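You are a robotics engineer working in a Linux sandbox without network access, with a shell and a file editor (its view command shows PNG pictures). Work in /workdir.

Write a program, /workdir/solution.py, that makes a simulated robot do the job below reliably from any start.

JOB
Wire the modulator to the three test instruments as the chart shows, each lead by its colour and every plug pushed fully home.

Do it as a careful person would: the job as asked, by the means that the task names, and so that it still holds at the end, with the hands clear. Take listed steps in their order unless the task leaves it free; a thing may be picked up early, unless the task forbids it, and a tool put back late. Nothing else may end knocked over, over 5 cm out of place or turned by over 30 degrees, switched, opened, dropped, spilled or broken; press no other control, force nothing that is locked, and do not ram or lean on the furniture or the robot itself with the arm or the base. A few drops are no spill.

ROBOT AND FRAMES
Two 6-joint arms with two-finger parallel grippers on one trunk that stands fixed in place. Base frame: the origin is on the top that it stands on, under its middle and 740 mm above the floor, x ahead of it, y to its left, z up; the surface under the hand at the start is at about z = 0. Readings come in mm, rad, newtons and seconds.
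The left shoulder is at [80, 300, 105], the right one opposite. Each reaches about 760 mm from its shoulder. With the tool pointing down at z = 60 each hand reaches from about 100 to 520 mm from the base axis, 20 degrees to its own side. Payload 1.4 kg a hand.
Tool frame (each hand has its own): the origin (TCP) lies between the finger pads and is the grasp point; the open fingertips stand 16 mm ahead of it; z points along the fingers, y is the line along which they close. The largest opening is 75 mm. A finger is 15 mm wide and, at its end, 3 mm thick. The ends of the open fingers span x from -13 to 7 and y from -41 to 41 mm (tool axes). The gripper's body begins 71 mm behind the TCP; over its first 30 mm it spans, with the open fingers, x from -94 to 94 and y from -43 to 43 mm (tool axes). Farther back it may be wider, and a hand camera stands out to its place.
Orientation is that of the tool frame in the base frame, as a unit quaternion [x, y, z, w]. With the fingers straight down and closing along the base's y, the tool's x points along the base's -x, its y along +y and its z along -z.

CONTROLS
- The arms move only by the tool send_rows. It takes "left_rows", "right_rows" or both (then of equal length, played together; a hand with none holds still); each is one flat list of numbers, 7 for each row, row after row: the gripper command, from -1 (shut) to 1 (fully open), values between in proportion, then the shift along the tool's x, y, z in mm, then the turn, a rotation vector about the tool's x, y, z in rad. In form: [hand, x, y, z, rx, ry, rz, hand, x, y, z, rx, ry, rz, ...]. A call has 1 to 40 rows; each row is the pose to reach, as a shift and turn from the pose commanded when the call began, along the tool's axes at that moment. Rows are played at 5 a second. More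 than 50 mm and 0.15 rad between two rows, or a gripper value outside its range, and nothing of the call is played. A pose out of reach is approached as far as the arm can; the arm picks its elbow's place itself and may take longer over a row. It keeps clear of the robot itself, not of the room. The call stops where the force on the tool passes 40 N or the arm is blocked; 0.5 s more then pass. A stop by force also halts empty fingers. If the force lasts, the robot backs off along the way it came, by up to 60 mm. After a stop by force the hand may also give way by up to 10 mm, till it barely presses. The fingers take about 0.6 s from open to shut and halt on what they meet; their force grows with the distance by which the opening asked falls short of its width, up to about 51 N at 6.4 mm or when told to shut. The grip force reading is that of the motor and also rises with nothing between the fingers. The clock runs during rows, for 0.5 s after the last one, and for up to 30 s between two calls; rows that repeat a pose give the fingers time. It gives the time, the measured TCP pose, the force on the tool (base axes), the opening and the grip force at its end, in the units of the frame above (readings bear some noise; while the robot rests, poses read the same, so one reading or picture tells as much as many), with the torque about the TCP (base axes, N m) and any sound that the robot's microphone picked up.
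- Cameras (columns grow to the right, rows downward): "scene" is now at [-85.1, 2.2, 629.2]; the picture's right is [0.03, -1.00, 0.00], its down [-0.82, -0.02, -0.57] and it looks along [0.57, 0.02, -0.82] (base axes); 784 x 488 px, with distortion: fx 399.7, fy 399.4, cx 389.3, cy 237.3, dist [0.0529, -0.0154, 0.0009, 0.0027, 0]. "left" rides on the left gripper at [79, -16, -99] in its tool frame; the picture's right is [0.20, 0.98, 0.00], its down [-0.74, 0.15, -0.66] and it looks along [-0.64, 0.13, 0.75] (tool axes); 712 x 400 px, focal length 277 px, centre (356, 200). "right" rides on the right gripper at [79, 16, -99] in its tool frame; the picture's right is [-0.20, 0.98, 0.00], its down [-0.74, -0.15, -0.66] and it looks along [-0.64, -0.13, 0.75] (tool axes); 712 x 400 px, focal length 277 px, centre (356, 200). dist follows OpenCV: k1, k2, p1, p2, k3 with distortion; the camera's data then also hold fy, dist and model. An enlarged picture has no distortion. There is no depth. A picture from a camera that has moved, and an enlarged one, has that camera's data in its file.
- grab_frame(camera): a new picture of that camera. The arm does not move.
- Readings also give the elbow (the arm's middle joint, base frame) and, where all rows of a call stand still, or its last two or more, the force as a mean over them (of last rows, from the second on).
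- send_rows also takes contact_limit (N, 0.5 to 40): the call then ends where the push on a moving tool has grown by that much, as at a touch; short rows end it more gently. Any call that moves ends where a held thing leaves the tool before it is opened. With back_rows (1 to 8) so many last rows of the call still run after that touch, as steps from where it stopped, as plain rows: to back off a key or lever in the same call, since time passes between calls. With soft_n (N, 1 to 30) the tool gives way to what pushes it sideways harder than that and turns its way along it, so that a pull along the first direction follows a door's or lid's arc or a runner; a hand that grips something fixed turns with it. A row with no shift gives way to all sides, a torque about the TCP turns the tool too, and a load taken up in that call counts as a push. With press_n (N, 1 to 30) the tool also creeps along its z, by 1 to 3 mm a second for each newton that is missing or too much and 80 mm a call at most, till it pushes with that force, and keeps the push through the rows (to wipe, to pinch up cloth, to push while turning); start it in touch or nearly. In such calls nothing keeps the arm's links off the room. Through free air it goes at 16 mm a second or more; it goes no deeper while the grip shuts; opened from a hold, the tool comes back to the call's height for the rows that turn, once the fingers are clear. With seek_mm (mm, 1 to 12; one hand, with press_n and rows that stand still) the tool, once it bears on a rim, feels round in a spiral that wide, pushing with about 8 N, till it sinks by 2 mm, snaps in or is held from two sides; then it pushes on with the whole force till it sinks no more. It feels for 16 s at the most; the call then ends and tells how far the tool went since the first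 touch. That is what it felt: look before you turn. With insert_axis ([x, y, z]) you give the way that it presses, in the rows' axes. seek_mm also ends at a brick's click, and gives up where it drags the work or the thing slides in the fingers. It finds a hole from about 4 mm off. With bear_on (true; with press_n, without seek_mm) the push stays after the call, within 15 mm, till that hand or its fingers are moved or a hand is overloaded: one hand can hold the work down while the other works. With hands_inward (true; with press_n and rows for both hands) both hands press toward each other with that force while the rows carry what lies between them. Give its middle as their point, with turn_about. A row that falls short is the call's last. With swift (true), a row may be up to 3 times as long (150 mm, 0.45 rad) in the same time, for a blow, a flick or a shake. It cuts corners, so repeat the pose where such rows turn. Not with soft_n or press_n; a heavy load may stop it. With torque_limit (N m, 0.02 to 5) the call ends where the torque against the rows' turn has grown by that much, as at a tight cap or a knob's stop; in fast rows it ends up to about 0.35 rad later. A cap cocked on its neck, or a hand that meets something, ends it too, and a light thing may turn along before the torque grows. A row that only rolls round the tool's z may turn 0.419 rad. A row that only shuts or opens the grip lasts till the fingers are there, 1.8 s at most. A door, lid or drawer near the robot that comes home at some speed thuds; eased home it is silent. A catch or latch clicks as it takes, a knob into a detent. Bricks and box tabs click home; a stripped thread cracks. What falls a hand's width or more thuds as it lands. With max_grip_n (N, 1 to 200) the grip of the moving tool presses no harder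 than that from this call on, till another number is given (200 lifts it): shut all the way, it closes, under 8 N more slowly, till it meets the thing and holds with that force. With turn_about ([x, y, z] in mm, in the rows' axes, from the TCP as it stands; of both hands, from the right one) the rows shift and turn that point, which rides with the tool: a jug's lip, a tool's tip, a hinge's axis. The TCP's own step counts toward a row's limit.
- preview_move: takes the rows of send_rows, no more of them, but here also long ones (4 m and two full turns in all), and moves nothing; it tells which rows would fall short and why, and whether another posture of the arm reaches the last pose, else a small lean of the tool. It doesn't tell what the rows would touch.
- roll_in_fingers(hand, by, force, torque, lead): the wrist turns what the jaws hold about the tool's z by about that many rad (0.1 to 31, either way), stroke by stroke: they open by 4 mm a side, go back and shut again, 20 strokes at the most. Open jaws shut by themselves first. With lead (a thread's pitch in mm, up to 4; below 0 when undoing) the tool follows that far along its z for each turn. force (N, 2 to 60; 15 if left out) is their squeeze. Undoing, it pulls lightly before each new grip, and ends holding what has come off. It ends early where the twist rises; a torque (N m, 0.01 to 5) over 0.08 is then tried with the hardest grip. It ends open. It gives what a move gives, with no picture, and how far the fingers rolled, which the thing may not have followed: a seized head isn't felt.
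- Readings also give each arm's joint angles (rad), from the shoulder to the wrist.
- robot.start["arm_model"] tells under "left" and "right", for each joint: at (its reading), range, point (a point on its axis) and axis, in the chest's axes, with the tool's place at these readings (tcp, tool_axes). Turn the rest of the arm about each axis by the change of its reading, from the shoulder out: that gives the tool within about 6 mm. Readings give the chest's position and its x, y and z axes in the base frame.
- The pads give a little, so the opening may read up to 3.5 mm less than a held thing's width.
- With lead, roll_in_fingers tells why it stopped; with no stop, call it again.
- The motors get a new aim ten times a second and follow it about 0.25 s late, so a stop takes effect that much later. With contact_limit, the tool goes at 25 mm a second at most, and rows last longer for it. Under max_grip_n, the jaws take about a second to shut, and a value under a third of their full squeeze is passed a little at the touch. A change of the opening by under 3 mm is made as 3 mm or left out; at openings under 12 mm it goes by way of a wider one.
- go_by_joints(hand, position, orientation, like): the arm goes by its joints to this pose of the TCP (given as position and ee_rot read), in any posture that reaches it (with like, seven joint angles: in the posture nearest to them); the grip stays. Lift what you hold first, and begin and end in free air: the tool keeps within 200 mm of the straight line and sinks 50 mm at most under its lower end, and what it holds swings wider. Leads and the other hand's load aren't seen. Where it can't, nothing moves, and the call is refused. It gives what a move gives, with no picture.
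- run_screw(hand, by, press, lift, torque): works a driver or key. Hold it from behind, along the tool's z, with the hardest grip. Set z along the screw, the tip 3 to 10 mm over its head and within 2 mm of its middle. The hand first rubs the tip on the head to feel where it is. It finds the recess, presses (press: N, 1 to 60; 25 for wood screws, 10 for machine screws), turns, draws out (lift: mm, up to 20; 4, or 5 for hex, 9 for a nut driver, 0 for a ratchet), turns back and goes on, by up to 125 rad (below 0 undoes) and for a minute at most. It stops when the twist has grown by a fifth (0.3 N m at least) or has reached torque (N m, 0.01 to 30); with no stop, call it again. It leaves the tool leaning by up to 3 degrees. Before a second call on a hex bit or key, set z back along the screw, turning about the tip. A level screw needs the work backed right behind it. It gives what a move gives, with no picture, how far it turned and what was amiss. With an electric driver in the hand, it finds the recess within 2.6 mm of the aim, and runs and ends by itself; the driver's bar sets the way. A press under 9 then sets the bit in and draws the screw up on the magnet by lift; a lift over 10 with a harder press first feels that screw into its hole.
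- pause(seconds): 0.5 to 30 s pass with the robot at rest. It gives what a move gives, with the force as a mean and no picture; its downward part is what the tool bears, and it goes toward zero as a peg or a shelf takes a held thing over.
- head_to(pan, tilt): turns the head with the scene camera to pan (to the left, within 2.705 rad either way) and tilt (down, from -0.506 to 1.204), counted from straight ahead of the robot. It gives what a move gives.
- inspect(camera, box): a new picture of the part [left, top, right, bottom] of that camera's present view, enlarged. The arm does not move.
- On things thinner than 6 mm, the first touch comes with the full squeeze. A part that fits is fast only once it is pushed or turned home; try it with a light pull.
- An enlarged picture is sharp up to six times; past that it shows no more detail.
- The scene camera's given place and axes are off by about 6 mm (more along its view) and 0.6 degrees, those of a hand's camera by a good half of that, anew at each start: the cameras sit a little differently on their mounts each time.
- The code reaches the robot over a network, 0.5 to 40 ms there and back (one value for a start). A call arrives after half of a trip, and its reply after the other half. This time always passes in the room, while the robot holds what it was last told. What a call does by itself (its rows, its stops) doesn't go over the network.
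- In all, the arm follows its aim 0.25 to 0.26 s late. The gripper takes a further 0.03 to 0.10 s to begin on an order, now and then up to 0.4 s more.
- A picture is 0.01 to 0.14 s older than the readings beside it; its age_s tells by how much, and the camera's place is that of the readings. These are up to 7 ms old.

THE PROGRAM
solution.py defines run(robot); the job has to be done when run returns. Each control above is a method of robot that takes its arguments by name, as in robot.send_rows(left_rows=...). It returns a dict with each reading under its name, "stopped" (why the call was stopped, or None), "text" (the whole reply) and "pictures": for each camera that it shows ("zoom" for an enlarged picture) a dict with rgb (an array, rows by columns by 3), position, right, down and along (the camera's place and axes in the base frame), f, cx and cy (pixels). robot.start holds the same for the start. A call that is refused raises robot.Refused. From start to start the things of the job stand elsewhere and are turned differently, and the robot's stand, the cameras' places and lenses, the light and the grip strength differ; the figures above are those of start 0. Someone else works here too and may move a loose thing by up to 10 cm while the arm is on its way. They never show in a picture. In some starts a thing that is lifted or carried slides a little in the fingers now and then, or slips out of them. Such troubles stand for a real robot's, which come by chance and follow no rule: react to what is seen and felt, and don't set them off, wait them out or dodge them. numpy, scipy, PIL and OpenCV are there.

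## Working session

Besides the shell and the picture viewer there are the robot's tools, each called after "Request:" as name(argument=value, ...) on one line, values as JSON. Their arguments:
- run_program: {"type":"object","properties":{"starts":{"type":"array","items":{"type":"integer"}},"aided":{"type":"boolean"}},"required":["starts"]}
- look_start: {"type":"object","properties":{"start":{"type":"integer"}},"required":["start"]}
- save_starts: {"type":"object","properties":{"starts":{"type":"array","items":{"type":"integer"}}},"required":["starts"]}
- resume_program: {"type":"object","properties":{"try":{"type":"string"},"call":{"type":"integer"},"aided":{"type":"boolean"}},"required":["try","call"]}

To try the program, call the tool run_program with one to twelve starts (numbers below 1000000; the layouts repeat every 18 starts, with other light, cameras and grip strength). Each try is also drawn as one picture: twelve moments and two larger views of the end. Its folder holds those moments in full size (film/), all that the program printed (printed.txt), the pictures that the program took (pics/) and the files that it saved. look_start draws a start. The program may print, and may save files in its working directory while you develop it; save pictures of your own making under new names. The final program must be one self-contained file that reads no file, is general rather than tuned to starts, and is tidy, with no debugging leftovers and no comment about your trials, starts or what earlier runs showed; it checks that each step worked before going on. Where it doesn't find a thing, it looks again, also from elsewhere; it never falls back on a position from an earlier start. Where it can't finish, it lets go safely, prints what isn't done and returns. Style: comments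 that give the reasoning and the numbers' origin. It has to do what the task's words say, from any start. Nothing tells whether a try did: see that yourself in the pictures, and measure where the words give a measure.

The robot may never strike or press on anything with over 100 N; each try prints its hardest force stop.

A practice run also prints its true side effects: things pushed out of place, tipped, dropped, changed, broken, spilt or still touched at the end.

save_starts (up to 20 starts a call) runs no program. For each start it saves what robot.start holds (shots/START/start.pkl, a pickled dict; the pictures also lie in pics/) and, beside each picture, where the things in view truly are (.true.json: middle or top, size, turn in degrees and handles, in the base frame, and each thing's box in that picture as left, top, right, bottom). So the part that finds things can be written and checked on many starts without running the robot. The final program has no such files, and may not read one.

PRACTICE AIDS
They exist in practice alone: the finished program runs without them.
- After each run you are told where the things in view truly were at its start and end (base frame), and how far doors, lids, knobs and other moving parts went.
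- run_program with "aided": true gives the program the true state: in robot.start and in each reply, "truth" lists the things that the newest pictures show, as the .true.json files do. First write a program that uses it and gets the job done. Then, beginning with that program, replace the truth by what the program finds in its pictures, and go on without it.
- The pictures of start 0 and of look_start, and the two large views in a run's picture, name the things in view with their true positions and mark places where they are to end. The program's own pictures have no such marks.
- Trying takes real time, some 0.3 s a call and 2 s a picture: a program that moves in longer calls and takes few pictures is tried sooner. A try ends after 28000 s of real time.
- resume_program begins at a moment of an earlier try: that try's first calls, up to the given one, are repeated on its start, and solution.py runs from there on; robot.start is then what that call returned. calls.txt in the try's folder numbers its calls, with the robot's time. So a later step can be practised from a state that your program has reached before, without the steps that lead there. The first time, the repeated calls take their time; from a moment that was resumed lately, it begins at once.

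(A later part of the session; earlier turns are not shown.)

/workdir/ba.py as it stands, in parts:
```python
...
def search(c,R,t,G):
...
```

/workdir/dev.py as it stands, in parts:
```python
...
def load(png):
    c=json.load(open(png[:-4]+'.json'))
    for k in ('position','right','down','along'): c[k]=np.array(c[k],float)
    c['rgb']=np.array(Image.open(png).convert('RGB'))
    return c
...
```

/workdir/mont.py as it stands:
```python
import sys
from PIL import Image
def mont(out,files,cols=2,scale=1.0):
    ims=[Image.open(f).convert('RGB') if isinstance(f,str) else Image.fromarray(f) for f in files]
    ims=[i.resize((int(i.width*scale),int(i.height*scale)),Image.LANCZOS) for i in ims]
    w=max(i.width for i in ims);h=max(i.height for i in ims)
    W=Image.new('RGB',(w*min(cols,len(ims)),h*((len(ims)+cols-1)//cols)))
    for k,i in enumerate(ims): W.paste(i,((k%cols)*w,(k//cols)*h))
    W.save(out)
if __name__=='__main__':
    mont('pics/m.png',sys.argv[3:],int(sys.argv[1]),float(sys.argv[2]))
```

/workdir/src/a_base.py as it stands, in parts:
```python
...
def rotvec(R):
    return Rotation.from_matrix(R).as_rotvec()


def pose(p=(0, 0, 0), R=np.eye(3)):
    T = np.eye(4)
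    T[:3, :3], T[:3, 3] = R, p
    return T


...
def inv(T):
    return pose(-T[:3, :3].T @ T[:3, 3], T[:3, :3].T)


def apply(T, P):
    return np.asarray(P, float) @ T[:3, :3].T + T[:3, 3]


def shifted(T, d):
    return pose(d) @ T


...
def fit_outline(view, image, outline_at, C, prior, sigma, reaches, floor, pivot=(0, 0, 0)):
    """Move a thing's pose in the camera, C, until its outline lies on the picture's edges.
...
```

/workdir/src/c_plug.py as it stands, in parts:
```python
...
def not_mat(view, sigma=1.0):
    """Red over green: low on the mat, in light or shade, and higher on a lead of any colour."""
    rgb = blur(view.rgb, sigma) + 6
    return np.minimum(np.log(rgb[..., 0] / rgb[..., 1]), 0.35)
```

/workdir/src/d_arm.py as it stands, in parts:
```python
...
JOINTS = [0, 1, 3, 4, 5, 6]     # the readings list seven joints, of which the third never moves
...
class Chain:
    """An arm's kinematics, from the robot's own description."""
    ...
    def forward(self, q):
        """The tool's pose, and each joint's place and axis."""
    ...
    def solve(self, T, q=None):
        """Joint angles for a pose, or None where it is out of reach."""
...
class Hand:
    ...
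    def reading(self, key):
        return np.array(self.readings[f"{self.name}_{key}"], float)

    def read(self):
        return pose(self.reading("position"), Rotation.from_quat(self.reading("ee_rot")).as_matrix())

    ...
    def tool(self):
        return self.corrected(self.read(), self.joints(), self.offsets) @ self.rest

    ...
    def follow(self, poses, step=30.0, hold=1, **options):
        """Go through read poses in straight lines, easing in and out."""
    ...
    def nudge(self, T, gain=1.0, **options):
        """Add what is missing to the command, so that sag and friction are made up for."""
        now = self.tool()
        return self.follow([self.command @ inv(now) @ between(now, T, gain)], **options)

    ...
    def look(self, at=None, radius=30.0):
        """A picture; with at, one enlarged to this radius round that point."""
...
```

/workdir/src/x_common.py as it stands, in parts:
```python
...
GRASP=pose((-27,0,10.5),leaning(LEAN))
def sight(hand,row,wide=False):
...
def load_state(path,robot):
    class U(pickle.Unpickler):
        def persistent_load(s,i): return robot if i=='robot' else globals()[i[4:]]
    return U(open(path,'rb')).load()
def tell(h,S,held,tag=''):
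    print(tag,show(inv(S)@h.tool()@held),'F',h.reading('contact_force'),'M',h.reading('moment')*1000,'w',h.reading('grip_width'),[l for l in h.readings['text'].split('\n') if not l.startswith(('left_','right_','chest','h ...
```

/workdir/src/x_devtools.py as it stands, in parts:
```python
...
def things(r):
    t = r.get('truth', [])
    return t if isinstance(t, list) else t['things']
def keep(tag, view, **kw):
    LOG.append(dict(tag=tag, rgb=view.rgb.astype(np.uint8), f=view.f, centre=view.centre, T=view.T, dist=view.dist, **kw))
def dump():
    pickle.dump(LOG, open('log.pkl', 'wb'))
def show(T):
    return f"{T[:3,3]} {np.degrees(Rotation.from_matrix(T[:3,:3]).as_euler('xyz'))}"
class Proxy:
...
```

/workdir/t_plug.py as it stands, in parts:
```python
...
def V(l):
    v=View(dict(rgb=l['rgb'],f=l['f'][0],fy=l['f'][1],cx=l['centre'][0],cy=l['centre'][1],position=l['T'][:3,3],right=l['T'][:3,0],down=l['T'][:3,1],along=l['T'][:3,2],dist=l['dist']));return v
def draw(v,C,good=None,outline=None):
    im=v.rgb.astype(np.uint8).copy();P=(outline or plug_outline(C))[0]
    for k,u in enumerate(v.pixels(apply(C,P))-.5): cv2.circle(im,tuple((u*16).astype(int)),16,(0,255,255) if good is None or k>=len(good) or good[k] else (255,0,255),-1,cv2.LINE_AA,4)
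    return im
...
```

Request:
run_program(starts=[1], aided=true)

```text
start 1: the program ran to its end; ended at 28 s after 22 calls; force stops 0; side effects: yellow lead a is still touched; picture: runs/011_start1/film.png
truly, at the start (base frame, mm): yellow lead middle [305.0, 103.0, 3.0]; yellow plug middle [332.0, 337.0, 7.0], turned -22.0 degrees; yellow plug middle [317.0, -131.0, 7.0], turned -162.0 degrees; white lead middle [175.0, 120.0, 3.0]; white plug middle [197.0, 354.0, 7.0], turned -21.0 degrees; white plug middle [191.0, -114.0, 7.0], turned -161.0 degrees; red lead middle [345.0, 10.0, 3.0]; red plug middle [361.0, 243.0, 7.0], turned -19.0 degrees; red plug middle [366.0, -221.0, 7.0], turned -159.0 degrees; black lead middle [230.0, 41.0, 3.0]; black plug middle [232.0, 273.0, 7.0], turned -16.0 degrees; black plug middle [265.0, -189.0, 7.0], turned -156.0 degrees; reject tray middle [395.0, 465.0, 14.0], turned -90.0 degrees; capacitor holder middle [280.0, 500.0, 6.0], turned -90.0 degrees; red thumb nut middle [328.0, 592.0, 110.0], turned -90.0 degrees; spacer sleeve middle [328.0, 592.0, 85.0], turned -90.0 degrees
truly, at the end (base frame, mm): yellow lead middle [277.0, -19.0, 12.0]; yellow plug middle [419.0, 104.0, 38.0], turned -90.0 degrees; yellow plug middle [334.0, -198.0, 7.0], turned -124.0 degrees; white lead middle [175.0, 120.0, 3.0]; white plug middle [197.0, 354.0, 7.0], turned -21.0 degrees; white plug middle [191.0, -114.0, 7.0], turned -161.0 degrees; red lead middle [345.0, 10.0, 3.0]; red plug middle [361.0, 243.0, 7.0], turned -19.0 degrees; red plug middle [366.0, -221.0, 7.0], turned -160.0 degrees; black lead middle [230.0, 41.0, 3.0]; black plug middle [232.0, 273.0, 7.0], turned -16.0 degrees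; black plug middle [265.0, -189.0, 7.0], turned -156.0 degrees; wiring chart middle [656.0, 1.0, 133.0], turned -90.0 degrees; reject tray middle [395.0, 465.0, 14.0], turned -90.0 degrees
sight 224 [2.5 0.9 0. ] [ 0.3 -0.7  5.7]
sight 459 [-2.1  2.4  3.3] [-0.4 -0.1  0.3]
sight 268 [-0.9 -2.   3.2] [-0.5 -0.2 -0.4]
stopped in row 9 (left hand): the force on the tool changed by as much as was asked; the commanded pose now lies on the row's line, as far along as the tool got [ 0.6 -0.1 -4.2] [ 0.3 -1.  -1.4]
grip 12.8 56.0 [ 1.4 -0.4 -4.2]
sight 277 [ 1.1 -0.4 -3.3] [0.7 0.3 0.6]
sight 267 [-0.3  0.2 -0.2] [0.1 0.2 0.2]
[{'name': 'yellow plug', 'centre': [419.0, 104.0, 38.0], 'size': [14.0, 14.0, 51.0], 'yaw': -90.0, 'tilt': 90, 'foot_top_z': [31.0, 45.0]}, {'name': 'yellow plug', 'centre': [334.0, -198.0, 7.0], 'size': [14.0, 14.0, 51.0], 'yaw': -124.0, 'tilt': 90, 'foot_top_z': [0.0, 14.0]}] [424.9 103.2  36.1] [ 0.5  0.4 -0.3]
```

```bash
cd /workdir; tail -1 runs/011_start1/calls.txt; cat > t_held.py <<'E'
exec(open('t_plug.py').read().split("if __name__")[0]+open('src/x_common.py').read())
L=[l for l in pickle.load(open('runs/011_start1/log.pkl','rb')) if l['tag']=='held']
ims=[]
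for l in L:
    v=V(l);C0=inv(l['mount'])@inv(GRASP);im=not_mat(v)
    C,good,seen=fit_outline(v,im,plug_outline,C0,C0,(.02,.08,.015,3,.7,3),(30,20,12,8,5,3),.01,(-20,0,0))
    print(show(inv(C0)@C),good.mean());ims.append(draw(v,C,good)[::-1,::-1])
mont('pics/m.png',ims,2,.8)
E
python3 t_held.py
```

```text
22 28.3 s grab_frame
[1.  1.7 0.8] [0.8 1.8 2.1] 0.40217391304347827
[2.5 1.9 1.1] [ 0.8 -5.6  2.5] 0.35
```

View /workdir/pics/m.png

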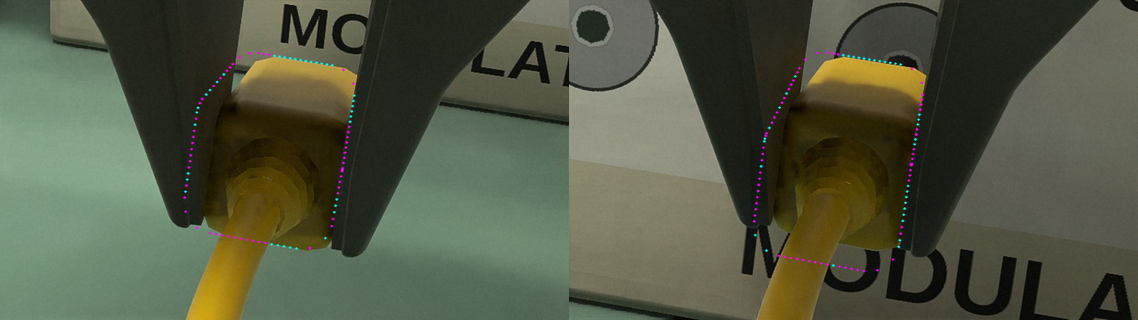

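```bash
cd /workdir; cat > src/x_exp3.py <<'E'

def run(robot):
    robot=Proxy(robot);H,row,S=load_state('/workdir/runs/011_start1/state.pkl',robot);h=H['left']
    held=inv(GRASP)@pose((0,0,1.2))
    def T(x,y=0,z=0): return S@pose((x,y,z))@inv(held)
    h.nudge(T(-19));tell(h,S,held);sight(h,row);h.nudge(T(-18));sight(h,row);tell(h,S,held)
    for k in range(22):
        h.follow([shifted(h.command,(2,0,0))],hold=1);tell(h,S,held,k)
        if k%4==3: keep('push',h.look(apply(h.tool()@held,(-14,0,0)),20))
        if h.reading('contact_force')[0]<-30: break
    sight(h,row);tell(h,S,held)
    r=robot.grab_frame(camera='left');print([t for t in things(r) if t['name']=='yellow plug'])
    dump()
E
cat src/a_base.py src/b_row.py src/c_plug.py src/d_arm.py src/x_devtools.py src/x_common.py src/x_exp3.py > solution.py
```

```text
(no output)
```

Request:
resume_program(try="runs/011_start1", call=22, aided=true)

```text
start 1: the program ran to its end; ended at 52 s after 33 calls; force stops 0; side effects: yellow lead a is still touched; picture: runs/012_start1/film.png
truly, at the start (base frame, mm): yellow lead middle [305.0, 103.0, 3.0]; yellow plug middle [332.0, 337.0, 7.0], turned -22.0 degrees; yellow plug middle [317.0, -131.0, 7.0], turned -162.0 degrees; white lead middle [175.0, 120.0, 3.0]; white plug middle [197.0, 354.0, 7.0], turned -21.0 degrees; white plug middle [191.0, -114.0, 7.0], turned -161.0 degrees; red lead middle [345.0, 10.0, 3.0]; red plug middle [361.0, 243.0, 7.0], turned -19.0 degrees; red plug middle [366.0, -221.0, 7.0], turned -159.0 degrees; black lead middle [230.0, 41.0, 3.0]; black plug middle [232.0, 273.0, 7.0], turned -16.0 degrees; black plug middle [265.0, -189.0, 7.0], turned -156.0 degrees; reject tray middle [395.0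, 465.0, 14.0], turned -90.0 degrees; capacitor holder middle [280.0, 500.0, 6.0], turned -90.0 degrees; red thumb nut middle [328.0, 592.0, 110.0], turned -90.0 degrees; spacer sleeve middle [328.0, 592.0, 85.0], turned -90.0 degrees
truly, at the end (base frame, mm): yellow lead middle [281.0, -18.0, 9.0]; yellow plug middle [425.0, 107.0, 17.0], turned -92.0 degrees; yellow plug middle [334.0, -199.0, 7.0], turned -123.0 degrees; white lead middle [175.0, 120.0, 3.0]; white plug middle [197.0, 354.0, 7.0], turned -21.0 degrees; white plug middle [191.0, -114.0, 7.0], turned -161.0 degrees; red lead middle [345.0, 10.0, 3.0]; red plug middle [361.0, 243.0, 7.0], turned -19.0 degrees; red plug middle [366.0, -221.0, 7.0], turned -160.0 degrees; black lead middle [230.0, 41.0, 3.0]; black plug middle [232.0, 273.0, 7.0], turned -16.0 degrees; black plug middle [265.0, -189.0, 7.0], turned -156.0 degrees; wiring chart middle [656.0, 1.0, 133.0], turned -90.0 degrees; reject tray middle [395.0, 465.0, 14.0], turned -90.0 degrees; new capacitor middle [280.0, 500.0, 29.0], turned -90.0 degrees; capacitor holder middle [280.0, 500.0, 6.0], turned -90.0 degrees
0.1  0.3 -0.2] [ 0. -0. -0.]
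 [-20.1   1.4  -1.4] [0.3 0.7 0.2] F [-5.7  2.9 -0.5] M [   0. -100.   10.] w 12.6 []
0 [-19.8   1.8  -2.8] [ 0.4  1.2 -0.2] F [-3.3  1.   0.7] M [40.  0. 30.] w 12.6 []
1 [-19.5   1.8  -3.6] [ 0.5  1.4 -0.2] F [-7.3  1.1 -0.6] M [-10. -70.  70.] w 12.6 []
2 [-19.4   1.8  -4.6] [ 0.6  1.8 -0.3] F [-8.   1.8  1.1] M [-30. -70.  40.] w 12.6 []
3 [-19.2   1.7  -5.8] [ 0.5  2.3 -0.5] F [-8.3  1.   0.7] M [-10. -80.  60.] w 12.6 []
4 [-18.9   1.8  -7.2] [ 0.6  2.6 -0.6] F [-8.   0.1  1.4] M [ 10. -80.  60.] w 12.6 []
5 [-19.1   1.9  -8.1] [ 0.8  3.2 -0.8] F [-9.   1.9  1.1] M [ -20. -120.   60.] w 12.6 []
6 [-18.8   2.1  -8.7] [ 0.8  3.7 -0.9] F [-10.3   1.6   0.5] M [ 20. -60.  30.] w 12.6 []
7 [-18.8   2.6  -9.4] [ 0.8  4.  -0.9] F [-10.5   0.9   1.5] M [-40. -60.  40.] w 12.6 []
8 [-18.5   2.5 -11.3] [ 1.1  4.4 -1.1] F [-11.2   1.8   0.9] M [-30. -60.  50.] w 12.6 []
9 [-18.4   2.7 -11.8] [ 1.1  4.9 -1.3] F [-11.1   1.7   1.3] M [-20. -60.  30.] w 12.6 []
10 [-18.3   2.3 -13.2] [ 1.3  5.3 -1.2] F [-11.6   0.8  -0.4] M [ -20. -110.   90.] w 12.6 []
11 [-18.1   2.5 -14. ] [ 1.2  5.9 -1.4] F [-13.    1.    0.7] M [-10. -70.  20.] w 12.6 []
12 [-17.8   3.  -14.6] [ 1.2  6.1 -1.5] F [-12.8   0.6   1.1] M [-40. -50.  20.] w 12.6 []
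13 [-18.    3.1 -15.8] [ 1.2  6.9 -1.7] F [-13.7   1.4   2.4] M [ 10. -60.  60.] w 12.6 []
14 [-17.5   2.9 -16.7] [ 1.3  7.2 -1.7] F [-13.5   0.7   1.5] M [-40. -60.  40.] w 12.6 []
15 [-17.2   3.3 -18. ] [ 1.4  7.6 -1.8] F [-13.8   1.    2. ] M [  0. -60.  60.] w 12.6 []
16 [-17.2   3.5 -18.9] [ 1.5  8.1 -1.9] F [-14.9   0.3   1.7] M [-50. -70.  40.] w 12.6 []
17 [-17.2   3.8 -19.7] [ 1.5  8.5 -2. ] F [-16.4   1.6   1.4] M [ 10. -40. -10.] w 12.6 []
18 [-17.    3.9 -20.5] [ 1.4  9.  -2.3] F [-16.3   1.3   1.6] M [-20. -40.  40.] w 12.6 []
19 [-16.8   4.  -21.1] [ 1.7  9.5 -2.3] F [-16.4   0.9   2.5] M [-20. -60.   0.] w 12.6 []
20 [-16.6   4.3 -22. ] [ 1.6  9.7 -2.2] F [-17.3   0.9   2.6] M [  0. -40.  20.] w 12.6 []
21 [-16.5   4.2 -22.7] [ 1.8 10.2 -2.4] F [-17.2   0.9   3. ] M [-30. -30.  60.] w 12.6 []
sight 248 [ 2.  -0.7 -1.3] [0.3 0.5 0.1]
 [-19.1   3.6 -22.8] [ 1.5 10.7 -2.6] F [-17.2   0.9   3. ] M [-30. -30.  60.] w 12.6 []
[{'name': 'yellow plug', 'centre': [425.0, 107.0, 17.0], 'size': [14.0, 14.0, 51.0], 'yaw': -92.0, 'tilt': 80, 'foot_top_z': [5.0, 28.0]}, {'name': 'yellow plug', 'centre': [334.0, -199.0, 7.0], 'size': [14.0, 14.0, 51.0], 'yaw': -123.0, 'tilt': 90, 'foot_top_z': [0.0, 14.0]}]
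```

```bash
cd /workdir; head -5 runs/012_start1/printed.txt; cat > t_k.py <<'E'
exec(open('t_plug.py').read().split("if __name__")[0])
import re,ast
st=pickle.load(open('shots/1/start.pkl','rb'))
ch=Chain(st['arm_model']['left'],pose(st['chest position']))
R=[]
for l in open('runs/012_start1/replies.txt'):
    if 'send_rows' not in l: continue
    g=lambda k: np.array(ast.literal_eval(re.search(k+r': (\[.*?\])',l).group(1)))
    R.append((g('left_joint angles')[JOINTS],g('left_contact_force'),g('left_moment'),np.array(ast.literal_eval(re.search(r'\(\d+, (\[.*?\])',l).group(1)))))
q0=R[1][0];T0=ch.forward(q0)[0];X=[];Y=[]
for k,(q,F,M,row) in enumerate(R[2:]):
    T=shifted(T0,(2*(k+1),0,0));qc=q0.copy()
    for i in range(8):
        now,P,A=ch.forward(qc);J=np.r_[np.cross(A,now[:3,3]-P).T,A.T];qc=qc+np.linalg.solve(J,np.r_[T[:3,3]-now[:3,3],rotvec(T[:3,:3]@now[:3,:3].T)])
    now,P,A=ch.forward(q);tau=np.cross(A,now[:3,3]-P)@F/1000+A@M
    X.append(qc-q);Y.append(-tau)
X=np.array(X);Y=np.array(Y);np.set_printoptions(precision=3)
print(X[-1],Y[-1],[np.polyfit(X[:,j],Y[:,j],1).round(2) for j in range(6)])
L=pickle.load(open('runs/012_start1/log.pkl','rb'))
mont('pics/m.png',[l['rgb'][::-1,::-1] for l in L if l['tag']=='push'][:3],3,.7)
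E
python3 t_k.py
```

```text
 [-20.    1.5  -0.2] [-0.1 -0.1  0.1] F [-4.2  1.2 -0.4] M [ 10. -80.   0.] w 12.6 []
sight 265 [ 0.2 -0.   0.1] [-0.1  0.2 -0. ]
sight 270 [ 0.1  0.3 -0.2] [ 0. -0. -0.]
 [-20.1   1.4  -1.4] [0.3 0.7 0.2] F [-5.7  2.9 -0.5] M [   0. -100.   10.] w 12.6 []
0 [-19.8   1.8  -2.8] [ 0.4  1.2 -0.2] F [-3.3  1.   0.7] M [40.  0. 30.] w 12.6 []
[-0.01   0.003 -0.011 -0.149  0.073 -0.003] [-2.931  0.069 -3.974 -3.272  1.163  0.01 ] [array([264.63,  -0.51]), array([60.71, -0.36]), array([222.58,  -0.99]), array([15.64, -1.12]), array([13.58,  0.15]), array([4.92, 0.04])]
```

View /workdir/pics/m.png

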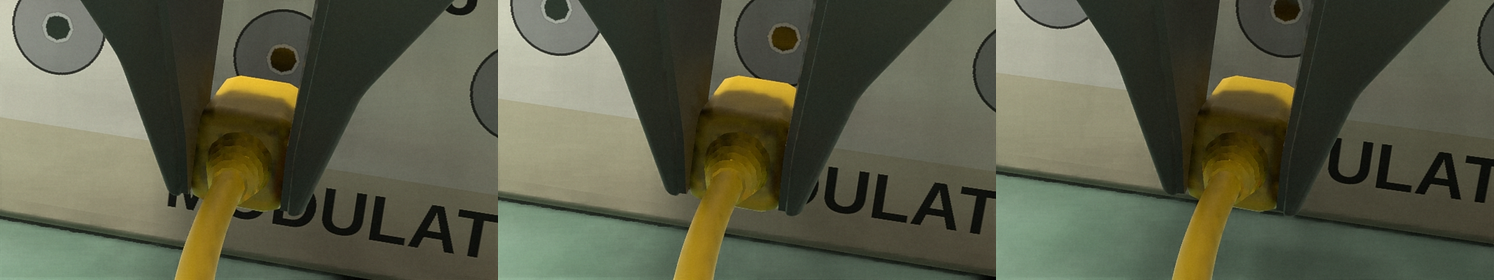

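```bash
cd /workdir; ls; ls runs; wc -l src/*; cat src/a_base.py src/b_row.py
```

```text
ba.pkl
ba.py
ba2.py
cal.py
dev.py
fing.py
kin.py
mont.py
pics
runs
shots
solution.py
src
start0
t_held.py
t_k.py
t_plug.py
t_row.py
views.pkl
002_start1
003_start0
004_start0
005_start0
005_start12
005_start7
006_start0
007_start0
008_start0
009_start0
010_start0
011_start1
012_start1
  180 src/a_base.py
   87 src/b_row.py
   39 src/c_plug.py
  166 src/d_arm.py
   26 src/x_common.py
   27 src/x_devtools.py
   52 src/x_exp1.py
   25 src/x_exp2.py
   13 src/x_exp3.py
  615 total
import cv2
import numpy as np
from scipy.ndimage import gaussian_filter1d, map_coordinates
from scipy.optimize import least_squares
from scipy.spatial.transform import Rotation

# ---------------------------------------------------------------- poses (4 x 4, mm)

def turn(rotvec):
    return cv2.Rodrigues(np.asarray(rotvec, float))[0]


def rotvec(R):
    return Rotation.from_matrix(R).as_rotvec()


def pose(p=(0, 0, 0), R=np.eye(3)):
    T = np.eye(4)
    T[:3, :3], T[:3, 3] = R, p
    return T


def flat_pose(x, y, z, yaw=0.0):
    return pose((x, y, z), turn((0, 0, yaw)))


def inv(T):
    return pose(-T[:3, :3].T @ T[:3, 3], T[:3, :3].T)


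def apply(T, P):
    return np.asarray(P, float) @ T[:3, :3].T + T[:3, 3]


def shifted(T, d):
    return pose(d) @ T


def heading(T):
    return np.arctan2(T[1, 0], T[0, 0])


def gap(A, B):
    """Distance and angle between two poses."""
    return np.linalg.norm(A[:3, 3] - B[:3, 3]), np.linalg.norm(rotvec(A[:3, :3].T @ B[:3, :3]))


def between(A, B, s):
    w = rotvec(A[:3, :3].T @ B[:3, :3])
    return pose(A[:3, 3] + s * (B[:3, 3] - A[:3, 3]), A[:3, :3] @ turn(s * w))


def unit(v):
    return v / (np.linalg.norm(v, axis=-1, keepdims=True) + 1e-12)


def leaning(lean):
    """Tool axes with the fingers leaning forward (+x) by this angle from straight down."""
    return turn((0, -lean, 0)) @ np.diag([-1.0, 1.0, -1.0])


# ---------------------------------------------------------------- pictures

class View:
    """A picture with its lens. T is the camera's pose in the base frame, as far as it is known."""

    def __init__(self, picture):
        self.rgb = np.asarray(picture["rgb"], np.float32)
        self.size = np.array(self.rgb.shape[1::-1])
        self.f = np.array([picture["f"], picture.get("fy", picture["f"])], float)
        self.centre = np.array([picture["cx"], picture["cy"]], float)
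        self.dist = picture.get("dist")
        axes = np.stack([picture["right"], picture["down"], picture["along"]], 1)
        self.T = pose(picture["position"], Rotation.from_matrix(axes).as_matrix())

    def pixels(self, Q):
        """Pixels of points in the camera's frame; those behind the camera land far outside."""
        xy = np.clip(Q[..., :2] / np.maximum(Q[..., 2:], 1e-3), -3, 3)
        if self.dist is not None:
            k1, k2, p1, p2, k3 = self.dist
            x, y = xy[..., 0], xy[..., 1]
            r = np.minimum(x * x + y * y, 3.0)
            s = 1 + r * (k1 + r * (k2 + r * k3))
            xy = np.stack([x * s + 2 * p1 * x * y + p2 * (r + 2 * x * x),
                           y * s + p1 * (r + 2 * y * y) + 2 * p2 * x * y], -1)
        return xy * self.f + self.centre

    def project(self, P):
        return self.pixels(apply(inv(self.T), P))

    def inside(self, uv, margin=0):
        return ((uv > margin) & (uv < self.size - margin)).all(-1)

    def sample(self, image, P):
        """The image at a grid of points in the base frame."""
        uv = (self.project(P) - 0.5).astype(np.float32)
        return cv2.remap(image, uv[..., 0], uv[..., 1], cv2.INTER_LINEAR)


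def blur(image, sigma):
    return cv2.GaussianBlur(np.asarray(image, np.float32), (0, 0), sigma)


def edge_frame(view, C, outline):
    """Pixels and picture normals of an outline (points, tangents, bright sides) at pose C in the camera."""
    P, tangent, bright = outline
    uv = view.pixels(apply(C, P))
    d = view.pixels(apply(C, P + 0.1 * tangent)) - uv
    n = unit(np.stack([-d[:, 1], d[:, 0]], 1))
    return uv, n * np.sign(((view.pixels(apply(C, P + 0.1 * bright)) - uv) * n).sum(1))[:, None]


def find_edges(image, uv, n, reach, floor):
    """Along each normal, the steepest rise of the image within reach, to a fraction of a pixel."""
    s = np.arange(-reach - 1, reach + 1.01, 0.25)
    at = uv[:, None] + s[None, :, None] * n[:, None] - 0.5
    profile = map_coordinates(image, [at[..., 1], at[..., 0]], order=1, cval=np.nan)
    slope = 4 * gaussian_filter1d(profile, 1.5, axis=1, order=1)
    seen = np.isfinite(slope).all(1)
    slope = np.nan_to_num(slope)
    k = np.argmax(slope[:, 4:-4], 1) + 4
    a, b, c = (slope[np.arange(len(k)), k + i] for i in (-1, 0, 1))
    offset = s[k] + 0.125 * (a - c) / np.minimum(a - 2 * b + c, -1e-9)
    return seen & (b > floor) & (b >= a) & (b >= c), uv + n * offset[:, None], seen


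def fit_outline(view, image, outline_at, C, prior, sigma, reaches, floor, pivot=(0, 0, 0)):
    """Move a thing's pose in the camera, C, until its outline lies on the picture's edges.

    prior is the pose expected and sigma its spread (three turns about pivot, three shifts, in the
    thing's axes). Returns the pose, and for each outline point whether it lies on an edge and
    whether it is in the picture.
    """
    base = prior @ pose(pivot)
    D = inv(base) @ C @ pose(pivot)
    x = np.r_[rotvec(D[:3, :3]), D[:3, 3]]
    weight = 1 / np.asarray(sigma, float)

    def at(x):
        return base @ pose(x[3:], turn(x[:3])) @ inv(pose(pivot))

    for reach in reaches:
        outline = outline_at(at(x))
        uv, n = edge_frame(view, at(x), outline)
        found, edge, seen = find_edges(image, uv, n, reach, floor)

        def misfit(x):
            return ((view.pixels(apply(at(x), outline[0])) - edge) * n).sum(1)

        for _ in range(4):
            r = misfit(x)
            J = np.stack([(misfit(x + d) - r) / 1e-4 for d in 1e-4 * np.eye(6)], 1)
            # Cauchy weights; neighbouring points err together, so each counts as good to half the reach.
            w = found / (1 + (4 * r / reach) ** 2) / (reach / 2) ** 2
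            x = x - np.linalg.solve(J.T @ (J * w[:, None]) + np.diag(weight ** 2),
                                    J.T @ (w * r) + weight ** 2 * x)
    return at(x), found & (np.abs(misfit(x)) < 0.4 * reaches[-1]), seen


def best_shifts(view, image, outline, guesses, reach):
    """For each guessed pose in the camera, the turn of the camera that best lays the outline on edges."""
    soft = blur(image, 1.3)
    g = np.stack([cv2.Sobel(soft, cv2.CV_32F, 1, 0), cv2.Sobel(soft, cv2.CV_32F, 0, 1)]) / 8
    g = np.pad(g / (np.hypot(*g) + 0.02), ((0, 0), (2 * reach, 2 * reach), (2 * reach, 2 * reach)))
    results = []
    for C in guesses:
        uv, n = edge_frame(view, C, outline)
        keep = view.inside(uv, 1 - reach)
        votes = np.zeros((2 * reach + 1,) * 2, np.float32)
        for (u, v), (a, b) in zip(uv[keep].astype(int) + reach, n[keep].astype(np.float32)):
            window = g[:, v:v + 2 * reach + 1, u:u + 2 * reach + 1]
            votes += a * window[0] + b * window[1]
        v, u = np.array(np.unravel_index(votes.argmax(), votes.shape)) - reach
        results.append((votes.max(), pose(R=turn((-v / view.f[1], u / view.f[0], 0))) @ C))
    return [C for _, C in sorted(results, key=lambda r: -r[0])]


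def brightness(view):
    """Logarithmic, so that an edge is as steep in shade as in light."""
    return np.log(blur(view.rgb[..., 1], 0.6) + 10)


# ---------------------------------------------------------------- the instruments

# The four fronts lie in one plane. Row frame: origin on the mat under the middle of that plane,
# x into the instruments, y to the left. The sizes were measured from pictures of the fronts.
SOCKET_Y = np.array([261, 205, 124, 82, 40, -2, -74, -124, -205, -261], float)
SOCKET_Z = 38.0
RING_RADIUS = 9.17
# Light front plates (1) and the receiver's dark display (-1): left, right, bottom, top.
PLATES = [(291, 171, 19, 75, 1), (-48, -150, 19, 75, 1), (-174, -292, 19, 91, 1), (-188, -278, 68, 86, -1)]
MODULATOR_BAND = (141, -19, 19)
# Each case: left, right, height (the modulator's with the part on its top).
CASES = [(294, 168, 80), (150, -28, 66), (-44, -154, 80), (-170, -296, 96)]
CASE_DEPTH = 110


def row_outline():
    points = []
    for y in SOCKET_Y:
        for a in np.linspace(0, 2 * np.pi, 24, endpoint=False):
            points.append((y + RING_RADIUS * np.cos(a), SOCKET_Z + RING_RADIUS * np.sin(a), np.cos(a), np.sin(a)))
    for left, right, bottom, top, light in PLATES:
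        for y in np.linspace(left - 5, right + 5, 24):
            points += [(y, bottom, 0, light), (y, top, 0, -light)]
        for z in np.arange(bottom + 4, top - 3, 4.5):
            points += [(left, z, -light, 0), (right, z, light, 0)]
    points += [(y, MODULATOR_BAND[2], 0, 1) for y in np.linspace(*MODULATOR_BAND[:2], 24)]
    points = np.array(points)
    P, bright = np.insert(points[:, :2], 0, 0, 1), np.insert(points[:, 2:], 0, 0, 1)
    return P, np.cross(bright, (1, 0, 0)), bright


ROW_OUTLINE = row_outline()


def fit_row(view, guesses, prior, sigma, pivot, reach):
    """The row's pose in the camera, and how many of its outline points bear that out."""
    image = brightness(view)
    fits = [fit_outline(view, image, lambda _: ROW_OUTLINE, C, C if prior is None else prior, sigma,
                        (6, 4, 3, 2, 1.5, 1.5), 0.03, pivot)
            for C in best_shifts(view, image, ROW_OUTLINE, guesses, reach)[:3]]
    C, good, _ = max(fits, key=lambda fit: fit[1].sum())
    return C, good


def locate_row(view):
    """The row's pose in the base frame from a whole scene picture, or None."""
    guesses = [inv(view.T) @ flat_pose(x, y, 0, yaw) for x in range(250, 560, 60)
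               for y in range(-240, 241, 80) for yaw in np.radians(np.arange(-10, 11, 2.5))]
    C, good = fit_row(view, guesses, None, (0.015, 0.015, 0.05, 10, 10, 10), (0, 0, SOCKET_Z), 20)
    return (C, good.sum())


def stand_on_mat(view, C):
    """The row's pose in the base frame if it stands on the mat, from its pose in the scene camera."""
    T = view.T @ C
    eye, middle = view.T[:3, 3], apply(T, (0, 0, SOCKET_Z))
    middle = eye + (middle - eye) * (SOCKET_Z - eye[2]) / (middle[2] - eye[2])
    along = T[:3, 1] - (middle - eye) * T[2, 1] / (middle[2] - eye[2])
    return flat_pose(middle[0], middle[1], 0, np.arctan2(-along[0], along[1]))


# ---------------------------------------------------------------- the fingers

def finger_outline(width):
    """Outline of both fingertips as the hand's camera sees it (tool frame; measured from pictures)."""
    rows = []
    for side in (1, -1):
        for d in np.linspace(2, 18, 12):
            rows.append([(6.85, side * (width / 2 + 2.36 + 0.18 * d), 16 - d), (0, side * 0.18, -1), (0, side, 0)])
        for d in np.linspace(3, 24, 12):
            rows.append([(-6.6 - 0.77 * d, side * width / 2, 16 - d), (-0.77, 0, -1), (0, -side, 0)])
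        for y in (0.8, 1.2, 1.6, 2.0):
            rows.append([(6.85, side * (width / 2 + y), 16), (0, 1, 0), (0, 0, 1)])
    return tuple(np.array(rows, float).transpose(1, 0, 2))


def fit_mount(view, mount, width):
    """The camera's pose in the tool frame from the open fingertips, whose distance gives the depth."""
    image = np.log(blur(view.rgb.max(2), 0.7) + 10)
    outline = finger_outline(width)
    guesses = [pose((0, 0, dz)) @ inv(mount) for dz in range(-16, 17, 2)]
    fits = [fit_outline(view, image, lambda _: outline, C, inv(mount), (1e-4,) * 3 + (8,) * 3, (5, 3, 2, 1.5), 0.02)
            for C in best_shifts(view, image, outline, guesses, 50)[:3]]
    C, good, _ = max(fits, key=lambda fit: fit[1].sum())
    return inv(C), good.mean()
```

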